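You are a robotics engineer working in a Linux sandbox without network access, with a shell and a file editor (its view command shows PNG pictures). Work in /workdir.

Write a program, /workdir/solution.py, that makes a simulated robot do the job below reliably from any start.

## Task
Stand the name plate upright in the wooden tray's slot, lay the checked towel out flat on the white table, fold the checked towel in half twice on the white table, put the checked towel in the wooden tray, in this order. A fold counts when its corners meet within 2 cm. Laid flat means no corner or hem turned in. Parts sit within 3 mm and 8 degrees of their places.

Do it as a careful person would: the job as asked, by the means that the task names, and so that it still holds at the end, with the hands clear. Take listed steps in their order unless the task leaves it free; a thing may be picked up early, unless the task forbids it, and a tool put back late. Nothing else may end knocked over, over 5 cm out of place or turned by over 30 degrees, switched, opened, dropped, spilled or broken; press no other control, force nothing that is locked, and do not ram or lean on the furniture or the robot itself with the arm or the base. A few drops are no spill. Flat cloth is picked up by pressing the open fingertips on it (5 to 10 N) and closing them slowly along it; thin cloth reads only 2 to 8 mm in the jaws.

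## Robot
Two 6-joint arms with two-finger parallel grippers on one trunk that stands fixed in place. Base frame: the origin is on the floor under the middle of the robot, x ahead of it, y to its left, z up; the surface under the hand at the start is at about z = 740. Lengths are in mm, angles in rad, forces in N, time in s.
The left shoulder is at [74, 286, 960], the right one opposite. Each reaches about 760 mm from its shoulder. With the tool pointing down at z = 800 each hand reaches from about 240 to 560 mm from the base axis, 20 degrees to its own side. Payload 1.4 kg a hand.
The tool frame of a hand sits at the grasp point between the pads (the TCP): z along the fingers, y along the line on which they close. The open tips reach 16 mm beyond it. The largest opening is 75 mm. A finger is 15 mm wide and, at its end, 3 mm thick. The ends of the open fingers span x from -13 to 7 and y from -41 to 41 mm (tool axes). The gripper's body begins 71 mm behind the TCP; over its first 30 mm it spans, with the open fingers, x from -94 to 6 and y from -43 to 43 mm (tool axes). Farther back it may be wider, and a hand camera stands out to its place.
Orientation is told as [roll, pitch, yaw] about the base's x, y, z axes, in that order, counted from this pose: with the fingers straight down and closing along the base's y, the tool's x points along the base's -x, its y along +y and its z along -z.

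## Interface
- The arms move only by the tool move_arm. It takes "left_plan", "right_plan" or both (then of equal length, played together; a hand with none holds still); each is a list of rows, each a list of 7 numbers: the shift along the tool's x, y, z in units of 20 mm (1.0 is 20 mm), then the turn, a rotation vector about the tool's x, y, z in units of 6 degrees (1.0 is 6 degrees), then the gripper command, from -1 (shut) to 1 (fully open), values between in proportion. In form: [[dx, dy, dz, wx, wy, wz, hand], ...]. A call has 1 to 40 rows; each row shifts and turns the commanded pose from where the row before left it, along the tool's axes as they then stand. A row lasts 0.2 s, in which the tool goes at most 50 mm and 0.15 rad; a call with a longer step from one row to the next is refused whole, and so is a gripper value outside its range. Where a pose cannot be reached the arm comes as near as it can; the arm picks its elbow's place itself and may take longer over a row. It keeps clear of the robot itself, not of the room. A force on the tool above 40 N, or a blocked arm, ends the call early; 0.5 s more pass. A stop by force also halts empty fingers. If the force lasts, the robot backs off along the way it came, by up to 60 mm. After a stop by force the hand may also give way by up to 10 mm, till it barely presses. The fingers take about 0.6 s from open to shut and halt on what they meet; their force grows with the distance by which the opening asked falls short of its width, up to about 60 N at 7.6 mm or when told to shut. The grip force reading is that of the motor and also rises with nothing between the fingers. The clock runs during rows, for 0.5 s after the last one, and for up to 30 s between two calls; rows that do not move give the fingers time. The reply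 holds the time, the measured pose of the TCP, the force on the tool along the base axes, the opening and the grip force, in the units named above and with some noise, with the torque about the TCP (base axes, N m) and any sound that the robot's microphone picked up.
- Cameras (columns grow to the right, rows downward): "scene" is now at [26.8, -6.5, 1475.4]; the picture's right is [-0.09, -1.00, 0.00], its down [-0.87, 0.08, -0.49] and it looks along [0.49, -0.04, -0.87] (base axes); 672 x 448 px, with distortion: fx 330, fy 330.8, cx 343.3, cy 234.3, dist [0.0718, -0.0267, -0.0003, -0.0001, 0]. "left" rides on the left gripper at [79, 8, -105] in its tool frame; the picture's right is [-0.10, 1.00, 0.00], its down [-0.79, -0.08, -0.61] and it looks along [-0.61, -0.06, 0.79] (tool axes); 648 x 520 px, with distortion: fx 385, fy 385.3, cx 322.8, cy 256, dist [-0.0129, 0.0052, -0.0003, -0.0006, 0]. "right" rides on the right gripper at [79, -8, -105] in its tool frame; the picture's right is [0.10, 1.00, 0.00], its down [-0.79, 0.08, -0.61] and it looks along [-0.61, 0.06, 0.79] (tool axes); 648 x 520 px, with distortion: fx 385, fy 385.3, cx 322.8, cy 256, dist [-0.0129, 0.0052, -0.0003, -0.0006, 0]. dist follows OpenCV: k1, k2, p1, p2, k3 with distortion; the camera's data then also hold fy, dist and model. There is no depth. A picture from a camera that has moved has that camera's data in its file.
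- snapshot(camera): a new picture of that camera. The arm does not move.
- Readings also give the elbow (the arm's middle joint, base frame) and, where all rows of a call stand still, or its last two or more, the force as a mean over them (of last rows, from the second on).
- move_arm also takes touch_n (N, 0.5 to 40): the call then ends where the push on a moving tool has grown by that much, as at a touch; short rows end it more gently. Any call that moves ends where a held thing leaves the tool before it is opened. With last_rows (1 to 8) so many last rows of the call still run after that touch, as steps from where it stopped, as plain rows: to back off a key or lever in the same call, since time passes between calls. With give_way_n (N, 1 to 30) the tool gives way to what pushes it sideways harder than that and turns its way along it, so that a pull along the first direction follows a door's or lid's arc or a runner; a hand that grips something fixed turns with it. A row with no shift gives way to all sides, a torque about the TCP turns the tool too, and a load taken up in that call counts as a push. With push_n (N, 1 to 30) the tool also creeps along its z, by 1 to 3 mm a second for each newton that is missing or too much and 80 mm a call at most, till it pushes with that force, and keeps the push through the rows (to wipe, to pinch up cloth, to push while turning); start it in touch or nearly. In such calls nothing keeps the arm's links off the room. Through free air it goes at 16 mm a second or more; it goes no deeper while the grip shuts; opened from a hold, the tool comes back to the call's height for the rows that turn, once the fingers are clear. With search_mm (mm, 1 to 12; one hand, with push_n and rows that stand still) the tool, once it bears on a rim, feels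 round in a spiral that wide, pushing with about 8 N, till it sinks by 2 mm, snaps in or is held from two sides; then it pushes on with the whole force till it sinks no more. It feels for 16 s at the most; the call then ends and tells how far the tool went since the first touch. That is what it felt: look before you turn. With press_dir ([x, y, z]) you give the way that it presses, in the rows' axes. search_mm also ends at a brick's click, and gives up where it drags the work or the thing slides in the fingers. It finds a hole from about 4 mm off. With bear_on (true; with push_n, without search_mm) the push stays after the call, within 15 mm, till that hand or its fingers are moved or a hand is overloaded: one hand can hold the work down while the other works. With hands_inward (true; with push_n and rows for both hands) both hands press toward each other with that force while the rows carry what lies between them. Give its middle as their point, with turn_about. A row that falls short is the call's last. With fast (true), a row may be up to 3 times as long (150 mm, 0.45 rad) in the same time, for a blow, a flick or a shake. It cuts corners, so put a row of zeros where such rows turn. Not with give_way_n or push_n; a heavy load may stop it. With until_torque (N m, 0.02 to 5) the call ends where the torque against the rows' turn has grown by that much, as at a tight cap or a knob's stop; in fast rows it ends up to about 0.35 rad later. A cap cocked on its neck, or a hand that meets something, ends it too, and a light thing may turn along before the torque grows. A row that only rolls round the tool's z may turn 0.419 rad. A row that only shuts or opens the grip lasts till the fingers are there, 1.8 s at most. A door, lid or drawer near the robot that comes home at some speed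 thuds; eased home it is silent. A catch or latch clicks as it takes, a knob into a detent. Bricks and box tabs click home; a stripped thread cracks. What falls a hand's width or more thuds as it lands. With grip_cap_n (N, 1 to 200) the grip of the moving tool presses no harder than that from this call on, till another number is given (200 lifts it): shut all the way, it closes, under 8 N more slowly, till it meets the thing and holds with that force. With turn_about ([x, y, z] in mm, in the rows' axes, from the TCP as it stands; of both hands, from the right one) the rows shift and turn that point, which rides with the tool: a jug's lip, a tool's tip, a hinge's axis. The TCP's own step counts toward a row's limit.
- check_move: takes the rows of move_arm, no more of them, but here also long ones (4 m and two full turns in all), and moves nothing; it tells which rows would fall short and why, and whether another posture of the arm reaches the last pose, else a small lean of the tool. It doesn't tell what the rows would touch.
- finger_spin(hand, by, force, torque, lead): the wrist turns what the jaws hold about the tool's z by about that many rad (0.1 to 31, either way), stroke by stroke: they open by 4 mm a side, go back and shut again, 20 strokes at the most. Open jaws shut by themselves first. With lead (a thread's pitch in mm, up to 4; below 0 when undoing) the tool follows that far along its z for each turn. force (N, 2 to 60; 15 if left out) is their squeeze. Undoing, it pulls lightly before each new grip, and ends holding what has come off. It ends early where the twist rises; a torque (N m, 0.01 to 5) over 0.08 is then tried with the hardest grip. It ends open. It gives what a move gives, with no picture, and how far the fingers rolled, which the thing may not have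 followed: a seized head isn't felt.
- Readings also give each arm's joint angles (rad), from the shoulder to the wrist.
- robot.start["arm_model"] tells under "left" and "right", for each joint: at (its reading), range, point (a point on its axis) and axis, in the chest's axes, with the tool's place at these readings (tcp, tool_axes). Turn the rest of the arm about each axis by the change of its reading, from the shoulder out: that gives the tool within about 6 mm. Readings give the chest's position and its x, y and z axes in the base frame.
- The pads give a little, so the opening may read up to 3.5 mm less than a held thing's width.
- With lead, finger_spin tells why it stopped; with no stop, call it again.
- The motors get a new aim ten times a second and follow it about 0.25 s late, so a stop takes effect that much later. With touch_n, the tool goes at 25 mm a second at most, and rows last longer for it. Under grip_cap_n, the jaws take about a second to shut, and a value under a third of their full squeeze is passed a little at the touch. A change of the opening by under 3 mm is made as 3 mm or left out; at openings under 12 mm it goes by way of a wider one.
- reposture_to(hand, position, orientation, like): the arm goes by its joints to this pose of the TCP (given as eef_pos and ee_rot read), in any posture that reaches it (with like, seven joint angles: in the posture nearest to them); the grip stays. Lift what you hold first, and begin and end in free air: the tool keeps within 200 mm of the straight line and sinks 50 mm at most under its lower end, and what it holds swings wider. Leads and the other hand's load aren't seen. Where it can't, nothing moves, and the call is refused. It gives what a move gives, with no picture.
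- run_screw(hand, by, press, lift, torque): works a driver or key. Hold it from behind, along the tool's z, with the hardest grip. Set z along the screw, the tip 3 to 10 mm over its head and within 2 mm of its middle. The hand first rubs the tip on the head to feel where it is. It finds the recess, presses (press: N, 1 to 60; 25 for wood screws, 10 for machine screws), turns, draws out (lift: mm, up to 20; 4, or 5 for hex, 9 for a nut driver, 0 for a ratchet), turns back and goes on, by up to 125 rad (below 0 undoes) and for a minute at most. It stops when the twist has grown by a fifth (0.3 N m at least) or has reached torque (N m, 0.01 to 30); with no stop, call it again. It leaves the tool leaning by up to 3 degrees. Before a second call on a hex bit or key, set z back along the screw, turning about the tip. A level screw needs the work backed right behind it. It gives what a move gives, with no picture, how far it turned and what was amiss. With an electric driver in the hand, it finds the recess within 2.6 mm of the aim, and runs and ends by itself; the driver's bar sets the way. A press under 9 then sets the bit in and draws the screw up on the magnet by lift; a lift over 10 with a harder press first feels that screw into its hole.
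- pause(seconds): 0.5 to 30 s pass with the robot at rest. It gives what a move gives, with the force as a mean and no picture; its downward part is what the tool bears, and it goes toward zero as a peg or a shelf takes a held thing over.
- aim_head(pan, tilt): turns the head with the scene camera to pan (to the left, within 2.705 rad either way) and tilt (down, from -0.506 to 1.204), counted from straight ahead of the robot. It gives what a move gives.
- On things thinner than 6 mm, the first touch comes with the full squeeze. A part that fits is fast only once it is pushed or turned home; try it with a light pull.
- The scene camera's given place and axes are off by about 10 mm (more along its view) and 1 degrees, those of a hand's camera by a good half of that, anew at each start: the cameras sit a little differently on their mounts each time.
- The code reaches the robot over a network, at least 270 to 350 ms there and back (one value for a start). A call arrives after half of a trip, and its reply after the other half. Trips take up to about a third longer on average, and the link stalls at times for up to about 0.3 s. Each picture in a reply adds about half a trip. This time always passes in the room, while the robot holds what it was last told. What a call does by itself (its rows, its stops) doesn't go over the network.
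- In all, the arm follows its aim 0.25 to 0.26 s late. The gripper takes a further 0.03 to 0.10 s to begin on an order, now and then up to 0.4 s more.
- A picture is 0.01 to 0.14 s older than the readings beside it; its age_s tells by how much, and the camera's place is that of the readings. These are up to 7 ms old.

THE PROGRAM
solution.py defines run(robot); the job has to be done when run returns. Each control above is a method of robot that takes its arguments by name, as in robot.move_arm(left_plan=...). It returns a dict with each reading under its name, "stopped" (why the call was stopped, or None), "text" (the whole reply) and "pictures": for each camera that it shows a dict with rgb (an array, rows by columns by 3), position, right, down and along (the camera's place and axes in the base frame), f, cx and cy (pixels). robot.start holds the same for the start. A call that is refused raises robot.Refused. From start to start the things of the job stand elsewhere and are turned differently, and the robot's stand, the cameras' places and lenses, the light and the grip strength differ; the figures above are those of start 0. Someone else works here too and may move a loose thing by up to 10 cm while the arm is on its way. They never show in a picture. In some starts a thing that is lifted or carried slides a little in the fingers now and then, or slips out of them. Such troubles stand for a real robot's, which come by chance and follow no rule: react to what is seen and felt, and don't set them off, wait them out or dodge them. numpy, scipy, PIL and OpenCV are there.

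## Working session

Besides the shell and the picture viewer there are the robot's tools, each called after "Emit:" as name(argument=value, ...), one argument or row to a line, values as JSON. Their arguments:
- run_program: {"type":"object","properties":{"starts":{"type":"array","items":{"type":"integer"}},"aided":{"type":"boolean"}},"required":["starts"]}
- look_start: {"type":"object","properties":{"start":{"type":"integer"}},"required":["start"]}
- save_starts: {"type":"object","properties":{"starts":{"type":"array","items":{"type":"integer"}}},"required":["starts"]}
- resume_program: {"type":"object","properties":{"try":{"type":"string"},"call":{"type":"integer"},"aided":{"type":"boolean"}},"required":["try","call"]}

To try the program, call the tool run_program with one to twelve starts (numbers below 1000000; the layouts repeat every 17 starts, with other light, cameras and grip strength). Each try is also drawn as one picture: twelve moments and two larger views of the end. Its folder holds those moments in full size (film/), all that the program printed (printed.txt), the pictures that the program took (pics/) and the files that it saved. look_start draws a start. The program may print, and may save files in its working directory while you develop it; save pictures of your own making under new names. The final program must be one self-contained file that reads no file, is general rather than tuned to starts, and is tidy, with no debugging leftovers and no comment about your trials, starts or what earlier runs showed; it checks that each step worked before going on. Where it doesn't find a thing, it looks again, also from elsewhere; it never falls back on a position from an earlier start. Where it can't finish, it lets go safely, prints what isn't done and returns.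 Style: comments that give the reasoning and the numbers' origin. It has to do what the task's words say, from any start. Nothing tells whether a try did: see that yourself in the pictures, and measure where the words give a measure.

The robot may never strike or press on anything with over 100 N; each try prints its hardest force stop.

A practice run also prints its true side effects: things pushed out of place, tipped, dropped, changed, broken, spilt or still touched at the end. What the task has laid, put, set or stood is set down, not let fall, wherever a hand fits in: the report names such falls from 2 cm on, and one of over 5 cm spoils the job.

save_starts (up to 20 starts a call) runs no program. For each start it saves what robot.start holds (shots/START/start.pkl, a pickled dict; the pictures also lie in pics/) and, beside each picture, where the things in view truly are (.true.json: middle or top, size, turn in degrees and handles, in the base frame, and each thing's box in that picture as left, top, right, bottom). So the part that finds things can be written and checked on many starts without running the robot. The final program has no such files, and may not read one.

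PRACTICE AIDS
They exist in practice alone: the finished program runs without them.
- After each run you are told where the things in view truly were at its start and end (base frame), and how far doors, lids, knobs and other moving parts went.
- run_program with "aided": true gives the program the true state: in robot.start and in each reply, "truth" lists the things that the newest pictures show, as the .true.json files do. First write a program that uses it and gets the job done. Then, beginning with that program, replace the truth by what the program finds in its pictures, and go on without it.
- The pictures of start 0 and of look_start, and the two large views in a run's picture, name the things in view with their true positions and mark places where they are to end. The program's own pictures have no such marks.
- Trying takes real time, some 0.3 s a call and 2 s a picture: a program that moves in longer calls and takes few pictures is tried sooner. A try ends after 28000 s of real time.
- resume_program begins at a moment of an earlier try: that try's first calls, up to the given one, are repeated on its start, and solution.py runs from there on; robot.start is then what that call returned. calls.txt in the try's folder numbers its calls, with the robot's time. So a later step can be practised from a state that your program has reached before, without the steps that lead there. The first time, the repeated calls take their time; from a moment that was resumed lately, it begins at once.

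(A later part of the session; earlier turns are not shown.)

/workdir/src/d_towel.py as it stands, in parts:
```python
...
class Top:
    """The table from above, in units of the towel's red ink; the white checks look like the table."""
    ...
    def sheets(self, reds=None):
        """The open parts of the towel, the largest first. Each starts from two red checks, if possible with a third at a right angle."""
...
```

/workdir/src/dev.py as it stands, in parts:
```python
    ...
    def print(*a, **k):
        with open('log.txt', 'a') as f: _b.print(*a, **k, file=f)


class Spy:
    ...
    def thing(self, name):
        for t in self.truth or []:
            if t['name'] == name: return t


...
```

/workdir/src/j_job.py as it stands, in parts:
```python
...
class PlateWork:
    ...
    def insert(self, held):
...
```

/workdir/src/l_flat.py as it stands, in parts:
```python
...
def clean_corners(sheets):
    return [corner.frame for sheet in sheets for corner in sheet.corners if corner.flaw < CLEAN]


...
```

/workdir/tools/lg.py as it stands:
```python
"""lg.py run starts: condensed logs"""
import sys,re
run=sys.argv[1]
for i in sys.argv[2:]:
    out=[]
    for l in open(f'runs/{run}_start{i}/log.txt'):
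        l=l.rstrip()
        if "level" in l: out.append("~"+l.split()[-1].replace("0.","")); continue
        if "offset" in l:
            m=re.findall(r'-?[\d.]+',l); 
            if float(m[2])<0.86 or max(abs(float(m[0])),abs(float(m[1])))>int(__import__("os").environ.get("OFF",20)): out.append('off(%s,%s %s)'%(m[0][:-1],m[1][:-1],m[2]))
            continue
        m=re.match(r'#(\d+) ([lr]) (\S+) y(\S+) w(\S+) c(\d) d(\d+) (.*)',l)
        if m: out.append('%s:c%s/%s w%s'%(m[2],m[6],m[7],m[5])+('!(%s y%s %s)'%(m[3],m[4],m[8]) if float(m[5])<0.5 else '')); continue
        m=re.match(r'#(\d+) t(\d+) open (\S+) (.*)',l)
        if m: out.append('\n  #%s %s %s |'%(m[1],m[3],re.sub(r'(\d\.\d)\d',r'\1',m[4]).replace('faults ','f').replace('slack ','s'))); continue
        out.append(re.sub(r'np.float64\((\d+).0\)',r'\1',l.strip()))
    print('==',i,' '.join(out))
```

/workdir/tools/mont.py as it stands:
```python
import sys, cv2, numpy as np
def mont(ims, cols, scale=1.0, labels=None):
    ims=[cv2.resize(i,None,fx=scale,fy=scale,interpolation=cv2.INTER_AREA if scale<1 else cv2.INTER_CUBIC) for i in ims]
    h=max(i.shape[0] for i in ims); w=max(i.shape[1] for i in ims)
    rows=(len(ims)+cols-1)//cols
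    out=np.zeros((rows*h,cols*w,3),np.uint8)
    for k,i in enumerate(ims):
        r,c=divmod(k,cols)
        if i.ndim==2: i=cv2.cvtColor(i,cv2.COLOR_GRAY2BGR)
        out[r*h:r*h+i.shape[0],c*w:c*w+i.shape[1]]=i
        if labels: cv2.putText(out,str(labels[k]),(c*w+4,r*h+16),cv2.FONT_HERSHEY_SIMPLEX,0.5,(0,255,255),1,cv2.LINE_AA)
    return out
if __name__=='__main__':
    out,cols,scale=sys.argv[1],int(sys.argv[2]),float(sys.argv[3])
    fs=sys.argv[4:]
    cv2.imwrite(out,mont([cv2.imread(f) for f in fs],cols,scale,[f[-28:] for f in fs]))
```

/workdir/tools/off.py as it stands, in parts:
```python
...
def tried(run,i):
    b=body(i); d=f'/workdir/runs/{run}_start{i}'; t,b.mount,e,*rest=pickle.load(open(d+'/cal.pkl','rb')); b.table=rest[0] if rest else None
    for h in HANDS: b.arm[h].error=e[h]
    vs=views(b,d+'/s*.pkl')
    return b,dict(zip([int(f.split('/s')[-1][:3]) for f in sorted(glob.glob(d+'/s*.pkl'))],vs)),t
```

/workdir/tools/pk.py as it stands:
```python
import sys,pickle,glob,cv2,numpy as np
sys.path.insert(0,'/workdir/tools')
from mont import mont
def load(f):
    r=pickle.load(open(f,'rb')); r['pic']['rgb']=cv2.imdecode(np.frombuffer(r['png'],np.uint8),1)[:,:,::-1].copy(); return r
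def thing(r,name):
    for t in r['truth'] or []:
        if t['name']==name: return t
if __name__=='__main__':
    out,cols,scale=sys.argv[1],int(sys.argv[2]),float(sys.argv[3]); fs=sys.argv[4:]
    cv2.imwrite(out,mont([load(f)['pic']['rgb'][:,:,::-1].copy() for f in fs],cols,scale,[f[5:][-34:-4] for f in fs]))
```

```bash
cd /workdir; python tools/lg.py 057 0 1 2 3 4 5 | sed 's/ ~-\?[0-9]*//g'
```

```text
== 0 
  #49 0.3(0,29,0,0) [7, 4, 2] 0.1 1.7 0.6 1.7 f208 s-14 | OutOfReach open_up:1699 fetch [-66.5 -40. ] 
  #54 0.36(5,28,0,0) [10, 5, 4] 0.0 1.7 0.6 1.7 f183 s7 | corner l:c3/26 w2.3 
  #65 0.34(3,0,0,155) [15, 4, 3] 0.5 2.0 0.6 1.4 f132 s46 | r:c1/42 w2.3 span 477 lag 18 
  #82 0.47(2,13,4,23) [29, 8, 2] 1.4 0.6 1.9 0.2 f149 s6 | swap right {'left': array([-46.4, 387.8]), 'right': array([235.2,  35.3])} r:c0/20 w2.3 span 420 lag 17 
  #101 0.8(2,0,4,2) [66] 0.0 0.1 1.7 1.9 f55 s3 | hem 0 [0. 0.] l:c2/24 w2.3 r:c1/13 w2.3 span 424 lag 4 
  #124 1.0(0,0,2,3) [88] 0.0 0.1 0.1 0.0 f0 s3 | nick 1 0.72 0.51 nick 1 0.69 0.56 l:c2/23 w2.3 r:c1/10 w2.3 span 424 lag 3 
  #153 0.99(0,0,2,2) [88] 0.1 0.1 0.1 0.0 f0 s2 | nick 1 0.73 0.49 nick 1 0.77 0.75 l:c2/23 w2.3 r:c1/11 w2.3 span 424 lag 2 
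  #184 0.99(0,0,2,2) [88] 0.1 0.1 0.1 0.0 f0 s2 | nick 1 0.77 0.55 nick 1 0.74 0.63 l:c2/25 w2.3 r:c1/15 w2.3 span 424 lag 2 
  #214 0.99(0,0,2,2) [88] 0.1 0.1 0.1 0.0 f0 s2 | nick 1 0.77 0.51 off(4,2 0.61) nick 1 1.07 0.74 off(-36,-30 0.93) off(-36,-36 0.92) off(-30,-38 0.96) off(-36,-34 0.96) l:c2/23 w2.3 r:c1/10 w2.3 span 424 lag 2 
  #246 0.99(0,0,2,2) [88] 0.1 0.1 0.1 0.0 f0 s3 | Trouble run:1835 run:1583 dev_state:1946 time
== 1 
  #50 0.3(0,30,0,0) [4, 3, 2] 0.6 0.7 0.6 1.6 f213 s-16 | OutOfReach open_up:1699 fetch [-152.5  -40. ] 
  #55 0.39(6,30,0,0) [9, 4, 4] 0.1 0.7 0.6 1.7 f142 s18 | off(-18,-2 0.85) corner l:c3/38 w2.3 
  #67 0.35(1,0,0,149) [13, 7, 3] 0.5 0.6 0.6 1.3 f82 s7 | corner r:c1/36 w2.3 span 500 lag 11 
  #84 0.53(3,20,4,24) [40, 8, 2] 1.2 1.7 1.9 0.1 f132 s2 | swap right {'left': array([-26.5, 401.9]), 'right': array([251.6,   5.6])} 
  #94 0.58(3,0,3,2) [41, 6, 5] 0.6 1.7 1.9 0.1 f131 s-2 | OutOfReach open_up:1699 fetch [-137.    -3.5] 
  #99 0.58(2,0,3,1) [45, 5, 4] 0.5 1.7 1.8 0.0 f126 s12 | corner l:c3/21 w2.3 
  #108 0.36(0,0,0,150) [10, 9, 6] 0.8 1.7 0.6 1.6 f123 s27 | corner r:c1/34 w2.3 span 500 lag 14 
  #124 0.54(4,17,3,22) [46, 6] 1.3 1.3 1.8 0.2 f122 s-3 | swap right {'left': array([-42.4, 382.1]), 'right': array([255.1,  11.9])} 
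  #134 0.56(5,0,3,0) [49, 6] 0.6 1.7 1.8 0.1 f118 s10 | hem 2 [60.  0.] off(-12,8 0.82) l:c3/92 w0.0!(575,184 y-122 r-1.4 M0.08 z3 F3) r:c0/18 w2.0 Lost improve:1640 hem_pass:1752 take:1421 pinch:1466 settle l 14 2.5 settle r 5 3.4 
  #156 0.56(0,0,3,0) [50] 0.5 1.7 1.9 0.2 f116 s2 | hem 2 [60.  0.] l:c3/72 w2.3 r:c0/29 w2.3 span 334 lag 14 
  #181 0.86(0,0,1,0) [65] 0.1 1.2 1.9 0.5 f46 s39 | hem 0 [ 0. 80.] off(-6,4 0.85) l:c2/121 w2.0 r:c1/35 w2.6 span 314 lag 10 
  #204 0.82(3,0,3,1) [54, 24] 0.1 1.4 1.7 1.8 f97 s0 | corner l:c3/12 w2.6 
  #214 0.35(0,1,0,150) [17, 11, 2] 0.5 0.6 0.6 1.7 f117 s31 | corner r:c1/35 w2.3 span 500 lag 9 
  #231 0.53(0,23,2,21) [49] 0.2 1.7 1.9 1.2 f109 s7 | 
  #236 0.6(0,1,1,0) [57] 0.6 1.7 0.2 0.1 f101 s3 | Trouble run:1835 run:1583 dev_state:1946 time
== 2 
  #49 0.3(0,29,0,0) [7, 4, 2] 0.2 1.7 0.6 1.7 f212 s-17 | OutOfReach open_up:1699 fetch [-65. -40.] 
  #54 0.35(5,29,0,0) [8, 5, 4] 0.1 1.4 0.6 1.7 f182 s19 | corner l:c3/19 w2.2 
  #63 0.27(0,2,1,159) [7, 4, 3] 0.7 2.0 0.6 1.5 f219 s-15 | off(-2,12 0.80) r:c1/55 w2.2 span 409 lag 13 
  #76 0.45(1,0,3,24) [30, 11] 1.3 0.6 1.7 0.2 f153 s15 | swap right {'left': array([  6.2, 407.2]), 'right': array([186.3,  63.6])} r:c0/21 w2.5 span 416 lag 15 
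  #95 0.83(1,0,2,3) [66, 2] 0.0 0.0 1.7 1.9 f55 s-0 | hem 0 [0. 0.] l:c2/24 w2.4 r:c1/14 w2.4 span 424 lag 8 
  #118 1.0(0,0,1,1) [88] 0.1 0.1 0.1 0.1 f0 s2 | nick 1 0.66 0.42 nick 1 0.70 0.42 l:c2/21 w2.2 r:c1/17 w2.3 span 424 lag 6 
  #148 1.0(0,0,1,1) [88] 0.1 0.1 0.1 0.1 f0 s2 | settle r 10 0.7 nick 1 0.76 0.44 nick 1 0.70 0.68 l:c2/20 w2.3 r:c1/19 w2.5 span 424 lag 8 
  #178 1.0(0,0,1,1) [88] 0.1 0.1 0.1 0.1 f0 s1 | nick 1 0.66 0.41 nick 1 0.73 0.42 l:c2/18 w2.4 r:c1/16 w2.3 span 424 lag 8 
  #208 1.0(0,0,1,1) [88] 0.1 0.1 0.1 0.1 f0 s2 | settle r 16 0.5 nick 1 0.76 0.53 nick 1 0.63 0.74 l:c2/19 w2.3 r:c1/18 w2.3 span 424 lag 6 
  #238 0.99(0,0,1,1) [88] 0.1 0.1 0.1 0.1 f0 s1 | Trouble run:1835 run:1583 dev_state:1946 time
== 3 
  #49 0.3(0,29,0,0) [7, 3, 2] 0.0 1.7 0.6 1.7 f200 s-13 | corner l:c3/24 w2.3 
  #58 0.28(0,2,2,157) [15, 6, 5] 1.4 1.4 2.0 0.5 f208 s33 | off(0,14 0.80) r:c1/55 w3.1 span 405 lag 19 
  #71 0.43(0,0,3,26) [27, 11] 1.4 0.6 1.8 0.5 f125 s21 | swap left {'left': array([-13.8, 221.6]), 'right': array([312.8,  42.2])} l:c2/23 w2.3 span 353 lag 20 
  #91 0.36(2,0,1,0) [16, 11, 6] 0.2 1.4 0.6 2.0 f130 s17 | OutOfReach open_up:1699 fetch [-100.9    0.2] 
  #96 0.36(1,0,1,0) [16, 11, 6] 0.1 0.6 0.6 2.0 f170 s9 | off(8,-16 0.82) l:c0/34 w2.3 
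  #110 0.31(153,0,0,0) [9, 7, 3] 0.5 0.6 0.6 1.7 f179 s15 | r:c2/51 w3.1 span 392 lag 18 
  #125 0.45(22,16,11,2) [35] 1.6 0.6 1.7 0.1 f120 s35 | swap right {'left': array([ 26.3, 365.1]), 'right': array([247. ,  76.6])} r:c3/17 w2.3 span 374 lag 19 
  #144 0.65(0,0,0,2) [43, 14, 2] 2.0 1.7 1.4 0.0 f124 s-1 | corner l:c2/15 w2.0 
  #156 0.32(0,17,156,1) [8, 8, 5] 0.8 1.7 0.6 1.7 f211 s8 | r:c0/43 w2.7 span 483 lag 13 
  #173 0.5(7,0,20,0) [35, 10, 3] 0.0 1.7 0.6 1.5 f103 s0 | swap left {'left': array([-28.4, 285.7]), 'right': array([334. , -26.9])} settle l 22 4.4 l:c3/26 w2.3 span 354 lag 25 
  #193 0.8(10,0,1,2) [70, 3, 2] 0.0 0.2 1.1 1.9 f38 s20 | hem 0 [0. 0.] l:c2/24 w2.3 r:c1/25 w2.3 span 424 lag 12 
  #216 0.96(6,0,0,11) [88] 0.0 0.5 0.2 0.0 f1 s12 | Trouble run:1835 run:1583 dev_state:1946 time
== 4 
  #49 0.3(0,29,0,0) [4, 3, 3] 0.8 1.1 0.6 1.7 f211 s-17 | OutOfReach open_up:1699 fetch [-60.5 -40. ] 
  #54 0.38(0,28,0,0) [8, 4, 2] 1.7 0.7 1.7 0.2 f218 s4 | corner l:c3/23 w2.3 
  #64 0.31(0,1,0,155) [17, 4, 3] 1.6 0.6 1.6 0.6 f149 s6 | corner r:c1/18 w2.3 span 500 lag 12 
  #81 0.52(5,21,4,21) [43, 9] 1.3 0.6 1.8 0.0 f115 s1 | swap right {'left': array([-11.4, 411.1]), 'right': array([251.6,   5.5])} 
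  #91 0.57(5,0,3,0) [42, 7, 3] 0.5 0.7 1.7 0.1 f120 s6 | OutOfReach open_up:1699 fetch [-100.7  -23.6] 
  #96 0.58(5,0,3,0) [46, 7, 4] 0.5 1.7 1.7 0.0 f123 s5 | corner l:c2/22 w2.6 
  #107 0.3(0,3,154,0) [26, 5] 1.6 1.7 1.7 0.2 f182 s13 | r:c0/39 w2.6 span 412 lag 20 
  #121 0.46(24,0,20,12) [21, 20] 0.1 1.2 0.8 1.7 f182 s-6 | swap left {'left': array([-25.2, 237.2]), 'right': array([327.2,  86.4])} l:c3/23 w2.3 span 396 lag 28 
  #143 0.38(0,1,0,5) [14, 12, 11] 0.1 1.6 0.6 1.7 f142 s29 | OutOfReach open_up:1699 fetch [-110.1   -8.3] 
  #149 0.38(0,1,0,5) [15, 12, 8] 0.1 1.2 0.6 1.7 f163 s27 | corner l:c1/18 w2.3 
  #158 0.25(0,156,0,0) [8, 6, 3] 0.7 1.9 0.6 1.4 f207 s13 | off(2,16 0.73) r:c3/48 w3.2 span 392 lag 21 
  #174 0.64(0,18,0,0) [49, 4, 3] 0.1 1.8 1.7 1.6 f105 s5 | settle r 31 2.7 
  #180 0.73(0,0,0,0) [69] 0.1 1.8 1.7 1.5 f59 s13 | hem 0 [ 0. 80.] l:c0/20 w2.6 r:c3/46 w2.3 span 304 lag 12 
  #202 0.87(0,3,2,0) [79] 0.4 1.8 0.1 0.1 f24 s3 | hem 2 [0. 0.] settle l 10 0.6 l:c1/27 w2.6 r:c2/31 w2.3 span 424 lag 16 
  #226 0.95(0,0,4,4) [85] 0.2 0.2 1.3 0.2 f9 s3 | Trouble run:1835 run:1583 dev_state:1946 time
== 5 
  #49 0.3(0,29,0,0) [7, 4, 2] 0.1 1.7 0.6 1.7 f211 s-17 | OutOfReach open_up:1699 fetch [-65.6 -40. ] 
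  #54 0.38(6,28,0,0) [10, 5, 4] 0.1 1.7 0.6 1.7 f186 s16 | corner l:c3/20 w2.3 
  #63 0.29(0,0,2,153) [9, 4, 3] 0.5 1.7 0.6 1.4 f153 s32 | corner r:c1/17 w2.3 span 500 lag 10 
  #80 0.53(2,19,4,21) [43, 9, 2] 1.1 0.6 1.8 0.0 f116 s11 | swap right {'left': array([-14.6, 400.4]), 'right': array([259.2,   1.8])} r:c0/22 w2.3 span 434 lag 24 
  #100 0.83(1,0,4,2) [66] 1.7 1.9 0.1 0.1 f55 s1 | hem 2 [0. 0.] l:c2/21 w2.3 r:c1/18 w2.3 span 424 lag 4 
  #123 1.0(0,0,2,2) [88] 0.0 0.0 0.2 0.2 f0 s2 | nick 1 0.74 0.84 nick 3 0.69 0.98 l:c3/138 w2.3 r:c0/137 w2.3 span 424 lag 5 #152 t338 FOLD [426.   4.] 90.0 [434. 158.] 44 true -217,-72,1 -216,-69,0 217,-63,0 212,-69,2 gaps [3, 8, 430, 434, 435, 429] l:c0/202 w8.6 #169 t382 FOLD [461.  -5.] 150.0 [229. 215.] 7 true -89,34,0 53,-8,0 -49,-31,0 -88,-29,0 gaps [149, 39, 64, 105, 77, 143] 
  #170 0.24(0,0,0,0) [7, 7, 3] 0.6 1.4 0.6 2.0 f193 s9 | off(-4,-16 0.82) off(-6,-10 0.85) l:c3/18 w2.7 
  #182 0.22(0,33,67,54) [4, 3, 2] 0.5 1.7 0.7 0.6 f210 s5 | off(-2,10 0.84) r:c1/28 w11.7 span 414 lag 24 
  #199 0.45(1,0,0,0) [32, 3, 3] 0.4 1.4 1.3 1.9 f149 s10 | 
  #204 0.45(0,0,0,1) [33, 5, 3] 0.4 1.4 1.7 2.0 f158 s4 | hem 0 [  0. 200.] off(-20,-30 0.80) off(-20,-38 0.83) off(0,6 0.85) l:c3/30 w2.0 r:c3/100 w2.7 span 186 lag 48 
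  #226 0.6(1,0,0,0) [42, 6, 5] 0.3 1.7 0.6 1.5 f105 s39 | Trouble run:1835 run:1583 dev_state:1946 time
```

```bash
cd /workdir; python tools/lg.py 057 6 7 8 9 11 13 | sed 's/ ~-\?[0-9]*//g'
```

```text
== 6 
  #50 0.3(0,29,0,0) [7, 3, 2] 0.1 1.7 0.6 1.7 f212 s-16 | OutOfReach open_up:1699 fetch [-62.6 -40. ] 
  #55 0.35(5,29,0,0) [8, 4, 4] 1.7 0.6 1.7 0.0 f202 s15 | corner l:c3/30 w2.3 
  #65 0.33(0,2,0,156) [10, 9, 5] 0.5 0.6 1.7 1.9 f191 s12 | r:c1/48 w2.1 span 496 lag 21 
  #83 0.49(4,6,4,22) [31, 8] 1.3 0.6 1.7 0.1 f127 s5 | swap right {'left': array([-46.6, 397.6]), 'right': array([233.9,  29.9])} 
  #93 0.57(3,0,3,0) [46, 7, 3] 0.2 0.7 1.7 0.1 f110 s13 | OutOfReach open_up:1699 fetch [-106.6  -15.9] 
  #98 0.58(3,1,3,0) [44, 7, 7] 0.3 1.7 1.3 0.1 f122 s-0 | corner l:c0/13 w2.3 
  #107 0.31(152,0,0,0) [15, 3, 2] 2.0 1.7 1.3 0.2 f200 s21 | corner r:c2/19 w2.6 span 457 lag 13 
  #122 0.49(24,0,5,30) [41, 9] 0.0 1.3 0.6 1.7 f110 s-2 | swap left {'left': array([-13.4, 266.6]), 'right': array([320.7, -15.7])} l:c1/12 w2.1 span 349 lag 16 
  #143 0.62(0,2,0,5) [49, 2] 0.1 2.0 1.7 1.4 f107 s44 | hem 0 [  0. 100.] l:c0/11 w2.3 r:c3/52 w2.1 span 294 lag 8 
  #165 0.79(0,0,1,0) [62, 2] 0.0 1.9 1.7 0.1 f70 s5 | hem 0 [  0. 120.] l:c0/11 w2.3 r:c3/55 w2.1 span 274 lag 9 
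  #188 0.73(0,0,0,0) [59] 0.0 1.9 1.7 0.1 f80 s2 | hem 0 [  0. 140.] l:c0/11 w2.1 r:c3/88 w2.1 span 254 lag 6 
  #211 0.69(0,0,0,0) [57] 0.1 1.9 1.7 0.1 f86 s5 | hem 0 [  0. 160.] l:c0/12 w2.3 r:c3/98 w2.3 span 234 lag 8 
  #233 0.67(0,0,0,0) [57] 0.0 1.9 1.7 0.1 f90 s2 | Trouble run:1835 run:1583 dev_state:1946 time
== 7 
  #49 0.3(0,29,0,0) [4, 4, 2] 2.0 1.3 1.4 0.7 f237 s10 | OutOfReach open_up:1699 fetch [-160.  -40.] 
  #54 0.38(1,30,0,0) [7, 5, 3] 0.2 0.6 0.6 1.7 f138 s25 | corner l:c3/18 w2.4 
  #65 0.26(0,1,2,154) [8, 5, 3] 1.9 1.7 0.6 0.5 f184 s20 | corner r:c1/31 w3.0 span 393 lag 14 
  #77 0.48(17,0,0,20) [39, 4] 0.6 1.6 0.6 1.7 f137 s13 | 
  #82 0.56(16,1,0,0) [41, 9] 0.1 1.7 1.4 1.7 f130 s21 | hem 0 [  0. 140.] l:c3/35 w2.1 r:c2/45 w2.2 STOP fell short {'left': array([ 448.,  287., 1091.]), 'right': array([ 454.,   77., 1068.])} Lost improve:1640 hem_pass:1757 stretch:1495 carry:1482 settle r 32 2.5 
  #102 0.28(1,0,0,0) [23, 5] 0.1 0.6 1.4 1.7 f170 s71 | hem 0 [  0. 200.] off(-2,-10 0.82) off(2,14 0.79) off(-2,22 0.81) l:c3/28 w2.4 r:c0/19 w2.7 span 186 lag 34 
  #123 0.53(3,1,0,0) [43, 3] 0.1 0.6 0.6 1.4 f63 s2 | corner l:c2/19 w2.4 
  #133 0.31(0,1,155,3) [19, 5, 4] 2.0 1.7 0.6 0.7 f192 s41 | r:c0/47 w3.8 span 441 lag 16 
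  #148 0.46(36,0,20,21) [32, 3] 1.7 0.7 1.7 0.7 f156 s71 | 
  #153 0.53(13,0,0,21) [34] 0.2 2.0 1.7 1.4 f156 s70 | hem 0 [  0. 140.] settle l 8 2.3 l:c2/34 w2.4 r:c3/66 w2.1 span 246 lag 34 settle r 26 5.2 
  #174 0.75(0,11,1,18) [68] 0.4 0.6 0.6 2.0 f25 s10 | l:c1/33 w3.0 STOP fell short {'left': array([ 438.,   35., 1130.])} Lost open_up:1704 carry:1482 
  #196 0.18(5,8,0,0) [5, 4] 0.6 0.6 2.0 1.7 f227 s-11 | off(-12,-16 0.71) off(4,-10 0.84) off(6,-8 0.83) l:c1/70 w4.6 
  #210 0.19(66,102,0,19) [3, 3, 2] 0.5 0.6 1.7 2.0 f225 s3 | Trouble run:1835 run:1592 open_up:1708 dev_state:1946 time
== 8 
  #49 0.3(0,30,0,0) [4, 3, 2] 0.7 0.6 0.6 1.7 f209 s-23 | OutOfReach open_up:1699 fetch [-116.7  -40. ] 
  #54 0.35(2,28,0,0) [8, 4, 3] 0.1 0.6 0.6 1.7 f152 s30 | corner l:c3/19 w2.3 
  #62 0.32(0,2,3,157) [11, 3, 2] 0.6 1.7 2.0 0.5 f216 s16 | corner r:c1/18 w2.3 span 500 lag 10 
  #79 0.54(0,18,4,23) [47, 4] 1.3 1.7 1.7 0.0 f121 s5 | swap right {'left': array([ -4. , 407.9]), 'right': array([265.4,   5.8])} r:c0/27 w2.3 span 435 lag 26 
  #99 0.82(0,0,3,2) [66] 1.7 2.0 0.1 0.1 f55 s1 | hem 2 [0. 0.] l:c2/18 w2.3 r:c1/24 w2.3 span 424 lag 8 
  #120 1.0(1,0,1,2) [88] 0.0 0.0 0.2 0.1 f0 s1 | settle r 11 0.5 nick 1 0.87 0.65 nick 3 0.88 1.02 l:c2/136 w2.7 r:c0/129 w2.3 span 424 lag 7 #148 t340 FOLD [430.   1.] 88.0 [434. 156.] 44 true -223,-64,3 -221,-63,1 212,-63,0 213,-67,2 gaps [3, 4, 437, 434, 436, 435] l:c2/203 w1.9 Lost fold_across:1873 take_layers:1868 #162 t380 FOLD [438.  17.] -89.0 [386. 169.] 16 true 198,56,3 198,55,1 -186,57,0 -187,62,2 gaps [2, 5, 386, 385, 385, 386] 
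  #163 0.45(3,1,0,2) [16, 12, 7] 0.1 1.4 1.7 2.0 f202 s-3 | corner l:c3/131 w3.4 
  #173 0.21(2,3,69,80) [5, 4, 3] 2.0 0.8 1.4 0.6 f233 s28 | r:c1/2 w2.3 span 326 lag 21 
  #188 0.33(4,1,30,0) [21, 4] 1.7 1.9 1.7 0.7 f195 s33 | 
  #193 0.4(14,1,12,1) [25, 3] 1.4 1.7 2.0 0.7 f185 s23 | OutOfReach open_up:1699 fetch [-116.2   40. ] 
  #198 0.46(14,0,12,0) [22, 10, 5] 0.3 1.7 2.0 1.7 f179 s11 | l:c1/14 w3.0 
  #214 0.3(3,143,2,0) [7, 6, 5] 0.5 1.7 2.0 1.7 f238 s15 | corner r:c3/29 w4.6 span 413 lag 13 
  #230 0.47(0,8,0,32) [38, 7, 2] 0.2 2.0 0.6 1.2 f139 s19 | Trouble run:1835 run:1592 open_up:1719 swap:1734 dev_state:1946 time
== 9 
  #49 0.3(0,29,0,0) [4, 4, 2] 0.7 1.7 2.0 1.3 f244 s-2 | OutOfReach open_up:1699 fetch [-114.8  -40. ] 
  #54 0.4(0,28,0,0) [8, 6, 5] 1.7 0.6 1.7 0.1 f206 s5 | corner l:c3/24 w2.1 
  #64 0.25(16,1,2,151) [8, 3, 2] 0.6 1.4 1.4 0.6 f158 s9 | off(12,-2 0.75) r:c1/61 w2.8 span 358 lag 16 
  #80 0.45(9,1,1,15) [34, 3] 0.6 1.3 1.2 1.6 f152 s28 | 
  #85 0.51(8,1,1,0) [39, 3, 2] 0.1 1.2 0.8 1.7 f143 s16 | hem 0 [ 0. 40.] l:c3/33 w2.1 r:c0/88 w2.0 span 346 lag 14 
  #106 0.97(7,0,0,0) [88] 0.1 0.1 0.0 0.0 f0 s8 | nick 0 1.25 0.93 nick 2 0.86 0.92 l:c2/137 w2.4 r:c0/119 w2.2 span 424 lag 11 #135 t304 FOLD [417.  -2.] -91.0 [442. 157.] 41 true 215,53,0 207,72,1 -221,73,1 -216,67,0 gaps [20, 7, 432, 429, 438, 424] r:c1/195 w3.2 #152 t347 FOLD [452.  -4.] -3.0 [225. 163.] 13 true 112,60,0 92,73,5 79,92,2 105,68,0 gaps [24, 35, 10, 23, 46, 14] r:c2/189 w2.4 Lost stow:1883 take_layers:1868 #168 t378 FOLD [457. -12.] -6.0 [226. 166.] 15 true 110,60,0 87,75,5 78,92,2 104,67,0 gaps [27, 35, 9, 19, 44, 19] r:c2/185 w2.9 #184 t423 FOLD [ 515. -377.] -1.0 [0. 0.] None true 129,44,6 94,92,7 101,66,7 126,33,6 gaps [58, 41, 11, 26, 35, 66]
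== 11 
  #49 0.3(0,29,0,0) [4, 4, 3] 0.2 1.7 0.6 1.7 f210 s9 | corner l:c3/24 w2.3 
  #59 0.32(4,4,4,158) [19, 3, 2] 0.3 1.2 0.6 1.7 f172 s16 | off(-2,14 0.78) r:c1/39 w3.2 span 410 lag 24 
  #72 0.45(6,2,5,24) [38, 8] 1.3 0.6 1.3 0.1 f102 s19 | swap left {'left': array([-25.4, 219.7]), 'right': array([274.9,  -4.2])} l:c2/25 w2.2 span 348 lag 16 
  #95 0.42(6,4,1,15) [28, 6, 4] 1.4 0.6 1.9 0.0 f110 s27 | OutOfReach open_up:1699 fetch [-113.7    9.5] 
  #100 0.48(3,2,0,8) [22, 7, 6] 0.0 0.6 0.6 1.4 f151 s22 | corner l:c0/21 w2.2 
  #109 0.22(153,2,2,0) [5, 4, 3] 1.2 0.7 1.7 0.9 f180 s23 | corner r:c3/59 w4.7 span 282 lag 14 
  #120 0.23(23,16,11,0) [12, 7] 0.7 0.8 1.7 0.6 f141 s40 | settle r 16 3.3 
  #126 0.27(0,20,11,0) [13, 6, 5] 1.4 0.6 1.7 0.3 f115 s26 | hem 2 [140.   0.] off(-6,-4 0.82) off(-24,-8 0.73) Lost improve:1640 hem_pass:1752 take:1420 match:1416 
  #131 0.27(0,20,11,0) [13, 6, 5] 1.4 0.6 1.7 0.3 f116 s24 | hem 2 [140.   0.] off(-6,-6 0.82) off(-24,-8 0.73) Lost improve:1640 hem_pass:1752 take:1420 match:1416 
  #136 0.27(0,20,11,0) [13, 6, 5] 1.4 0.6 1.7 0.3 f117 s23 | OutOfReach open_up:1699 fetch [-106.5   40. ] 
  #141 0.27(0,18,11,0) [14, 7, 3] 1.4 0.6 1.7 0.3 f180 s51 | hem 2 [140.   0.] off(-10,0 0.80) off(-2,16 0.75) Lost improve:1640 hem_pass:1752 take:1420 match:1416 
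  #146 0.27(0,18,11,0) [14, 7, 3] 1.4 0.6 1.7 0.3 f180 s52 | hem 2 [140.   0.] off(-10,0 0.80) off(-2,14 0.74) Lost improve:1640 hem_pass:1752 take:1420 match:1416 
  #151 0.27(0,18,11,0) [14, 7, 3] 1.4 0.6 1.7 0.3 f179 s52 | off(2,-18 0.71) l:c0/46 w2.2 
  #167 0.28(166,0,0,0) [4, 4, 3] 0.5 1.4 0.6 1.9 f235 s6 | r:c2/32 w2.9 span 370 lag 19 
  #183 0.49(31,14,22,0) [38, 2, 2] 0.2 1.3 0.6 1.4 f107 s11 | swap left {'left': array([ 20.1, 228.8]), 'right': array([328.8,  82.4])} l:c1/21 w2.3 span 366 lag 15 
  #204 0.53(0,0,2,0) [33, 15, 5] 0.1 1.9 0.7 1.4 f147 s86 | hem 0 [  0. 120.] l:c0/20 w2.0 r:c3/92 w2.0 span 274 lag 21 
  #226 0.71(0,0,8,0) [62] 0.0 1.7 2.0 0.6 f74 s6 | Trouble run:1835 run:1583 dev_state:1946 time
== 13 
  #49 0.3(0,29,0,0) [4, 3, 2] 0.6 0.7 0.6 1.7 f204 s-20 | OutOfReach open_up:1699 fetch [-63.3 -40. ] 
  #54 0.37(5,22,0,0) [8, 5, 4] 1.7 0.6 1.7 0.2 f200 s9 | corner l:c3/26 w2.3 
  #64 0.28(4,3,1,146) [6, 4, 4] 0.4 1.7 1.4 0.6 f175 s10 | r:c1/56 w2.3 span 420 lag 14 
  #82 0.49(2,0,2,17) [33, 2, 2] 0.2 0.7 1.4 1.4 f122 s12 | swap left {'left': array([-32.8, 238.1]), 'right': array([331.1,  81.8])} l:c2/13 w2.5 span 387 lag 18 
  #102 0.65(15,6,2,0) [40, 12, 5] 0.1 0.8 1.4 1.7 f135 s5 | hem 0 [ 0. 40.] l:c3/12 w2.3 r:c1/30 w2.1 span 354 lag 8 settle l 13 6.1 
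  #125 0.99(3,3,0,1) [88] 0.1 0.2 0.2 0.1 f0 s2 | nick 0 0.99 1.08 nick 2 1.21 0.84 l:c3/129 w2.3 r:c0/133 w2.3 span 424 lag 9 #155 t348 FOLD [433.  99.] -91.0 [438. 156.] 44 true 213,75,0 204,79,5 -223,73,1 -218,69,0 gaps [11, 6, 432, 428, 437, 423] l:c1/206 w8.5 #173 t397 FOLD [476.  -6.] 247.0 [234. 201.] 10 true -60,-24,5 54,53,0 110,80,0 -65,40,0 gaps [139, 180, 65, 62, 201, 121] 
  #174 0.28(5,0,0,0) [10, 9] 1.7 1.4 1.7 0.5 f235 s5 | OutOfReach open_up:1699 fetch [-67.6  40. ] 
  #179 0.28(7,0,0,0) [13, 9] 0.7 1.4 0.6 1.9 f167 s24 | corner l:c1/128 w2.3 
  #190 0.19(2,12,12,0) [6, 4, 3] 0.2 1.4 1.4 1.9 f217 s18 | off(0,18 0.75) r:c3/14 w3.0 span 282 lag 24 
  #203 0.49(2,0,3,11) [24, 10, 9] 0.6 2.0 1.3 1.4 f184 s30 | 
  #208 0.5(2,0,6,0) [21, 19, 7] 0.1 2.0 1.7 1.4 f174 s7 | hem 0 [  0. 140.] l:c0/8 w2.5 r:c3/90 w2.3 span 254 lag 14 settle l 12 6.7 
  #230 0.63(1,0,1,10) [41, 19] 0.1 1.4 1.7 1.7 f105 s33 | Trouble run:1835 run:1583 dev_state:1946 time
```

```bash
cd /workdir; FIRST=8 LAST=15 python tools/seq.py tmp/a.png 057 2.6 0 1 3 4 6 9 && echo ok
```

```text
ok
```

View /workdir/tmp/a.png

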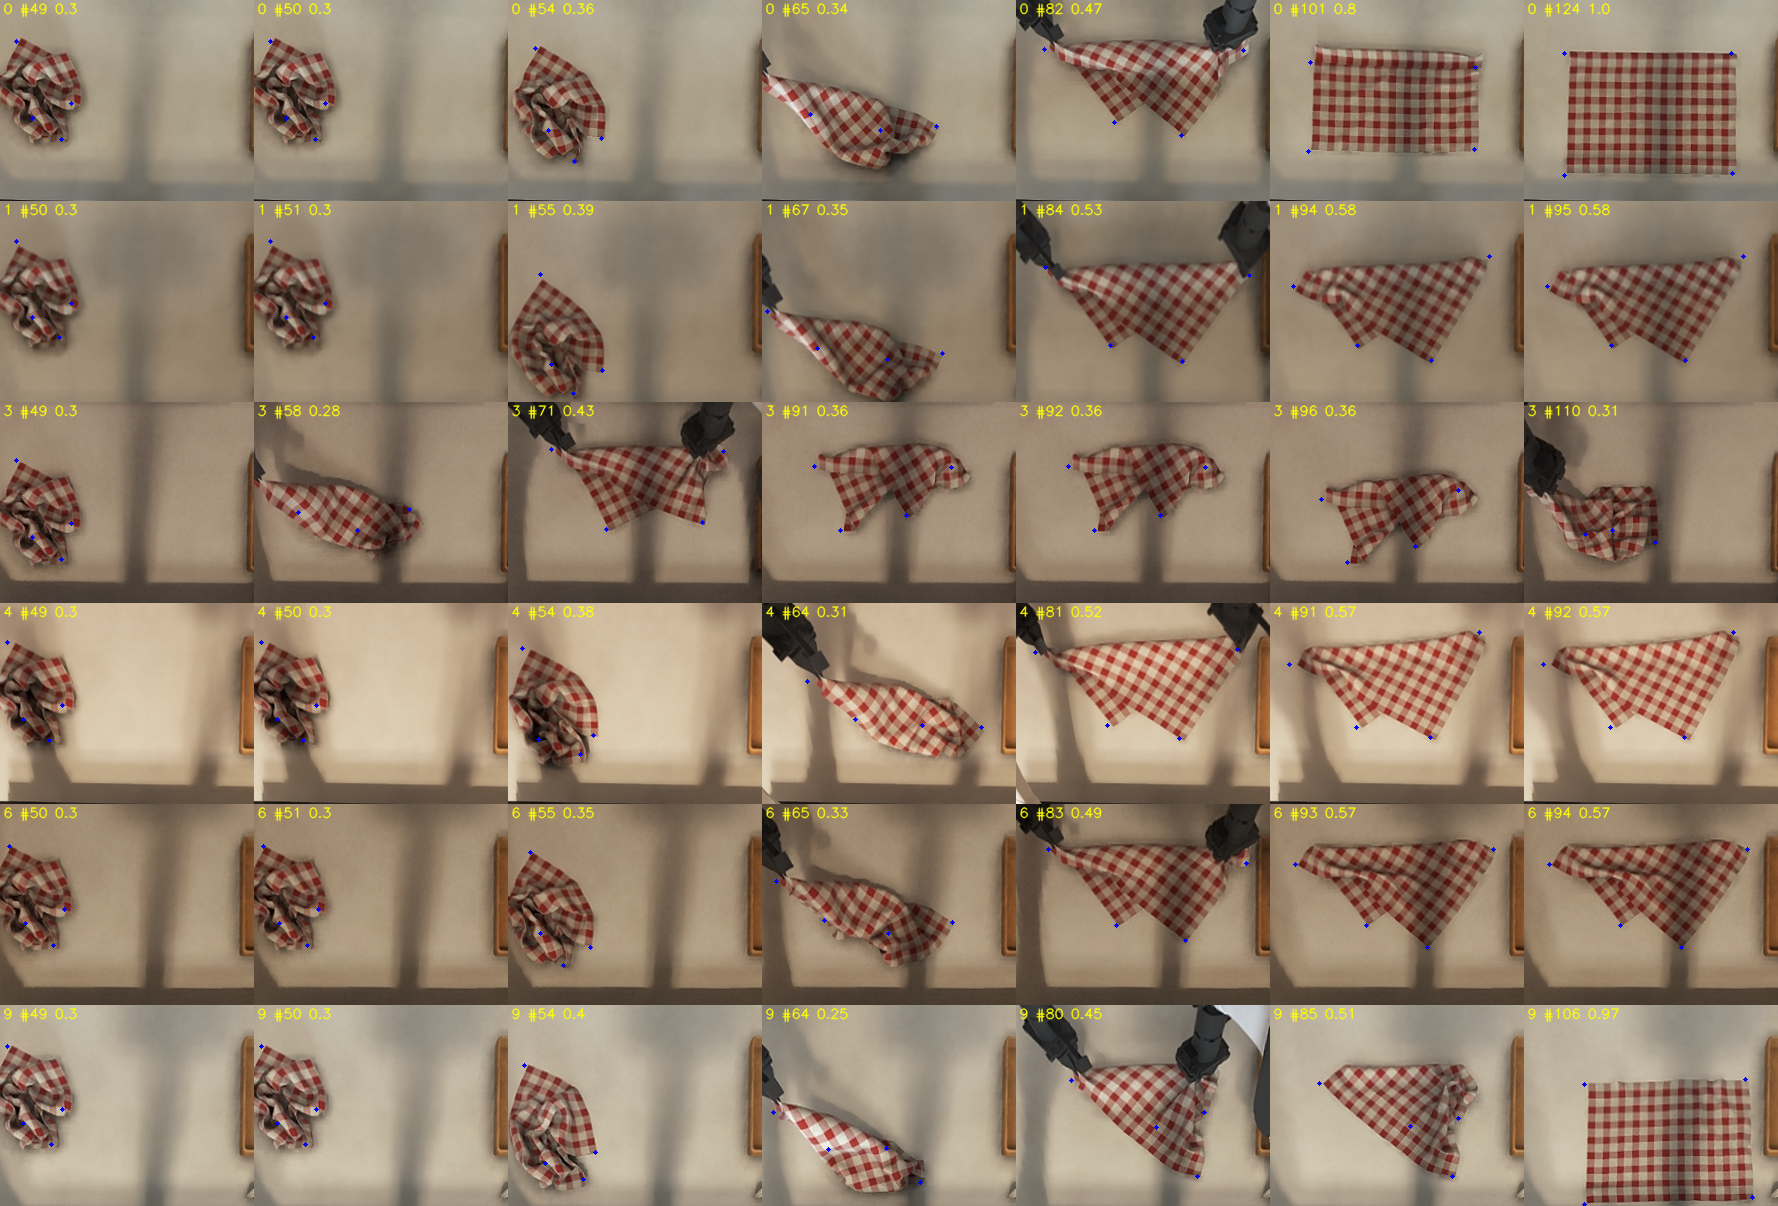

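```bash
cd /workdir; cat > tmp/chk.py <<'E'
import sys; sys.path.insert(0,'/workdir/tools')
from off import *
ims=[]
for i,lo,hi in ((0,83,100),(1,85,93),(1,125,133),(4,82,90),(6,84,92),(2,77,90)):
    b,vs,t=tried('057',i)
    k,v=[(k,v) for k,v in vs.items() if lo<=k<=hi and v.camera!='scene'][0]
    sc=[w for kk,w in vs.items() if kk<k and w.camera=='scene'][-1]
    top=Top(sc,b.table,t); close=Top(v,b.table,t)
    print(i,k,[f.round(1) for f in clean_corners(top.sheets())],[(len(s.members),[round(c.flaw,2) for c in s.corners],min(s.corners,key=lambda c:c.flaw).frame.round(1)) for s in close.sheets()[:2]], thing(sc.rec,'checked towel')['own_corners'][0])
    ims.append(v.rgb[:,:,::-1].copy())
cv2.imwrite('tmp/a.png',mont(ims,3))
E
python tmp/chk.py
```

```text
0 87 [array([ 360.8, -108.5,    5.6]), array([399.4,  64.7,   5.4])] [(11, [np.float64(0.65), np.float64(0.6), np.float64(0.6), np.float64(0.35)], array([336.9, -70.5,   5.5])), (3, [np.float64(0.6), np.float64(0.6), np.float64(0.6), np.float64(1.73)], array([ 589.9, -123.3,    1.1]))] [361.0, -100.0, 743.0]
1 89 [array([ 384.7, -102. ,    5.7]), array([428.9,  80.5,   5.4]), array([ 616.4, -270. ,    1. ])] [(20, [np.float64(0.61), np.float64(0.6), np.float64(0.6), np.float64(0.37)], array([381.3, -84.3,   5.7])), (2, [np.float64(0.6), np.float64(0.6), np.float64(0.6), np.float64(0.6)], array([745.5, 381.7,   2.8]))] [392.0, -103.0, 744.0]
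1 129 [array([388.8, -86.8,   5.6]), array([428.4,  67. ,   5.4])] [(21, [np.float64(0.76), np.float64(0.6), np.float64(0.6), np.float64(0.41)], array([386.7, -69.7,   5.7]))] [396.0, -87.0, 745.0]
4 86 [array([350.1,  18. ,   5.7]), array([389.8, 200.8,   5.4])] [(22, [np.float64(0.6), np.float64(0.6), np.float64(0.6), np.float64(0.37)], array([348.2,  34.8,   5.8])), (3, [np.float64(0.6), np.float64(0.6), np.float64(0.6), np.float64(0.6)], array([490.2, -46.4,  -0.4]))] [356.0, 29.0, 746.0]
6 88 [array([361.8, -81.2,   5.6]), array([403.4,  94.6,   5.4])] [(12, [np.float64(0.6), np.float64(0.6), np.float64(0.6), np.float64(0.5)], array([344.3, -46.1,   5.6])), (3, [np.float64(1.03), np.float64(0.6), np.float64(0.6), np.float64(0.6)], array([942.2,  42.1,   1.7]))] [362.0, -78.0, 745.0]
2 81 [array([ 369.5, -163.8,    5.8]), array([374.2,  74.1,   5.2])] [(12, [np.float64(0.6), np.float64(0.6), np.float64(0.6), np.float64(0.05)], array([ 363.5, -148.2,    5.8])), (3, [np.float64(1.09), np.float64(0.6), np.float64(0.6), np.float64(1.41)], array([853.6,  23.3,   2.1]))] [371.0, -162.0, 742.0]
```

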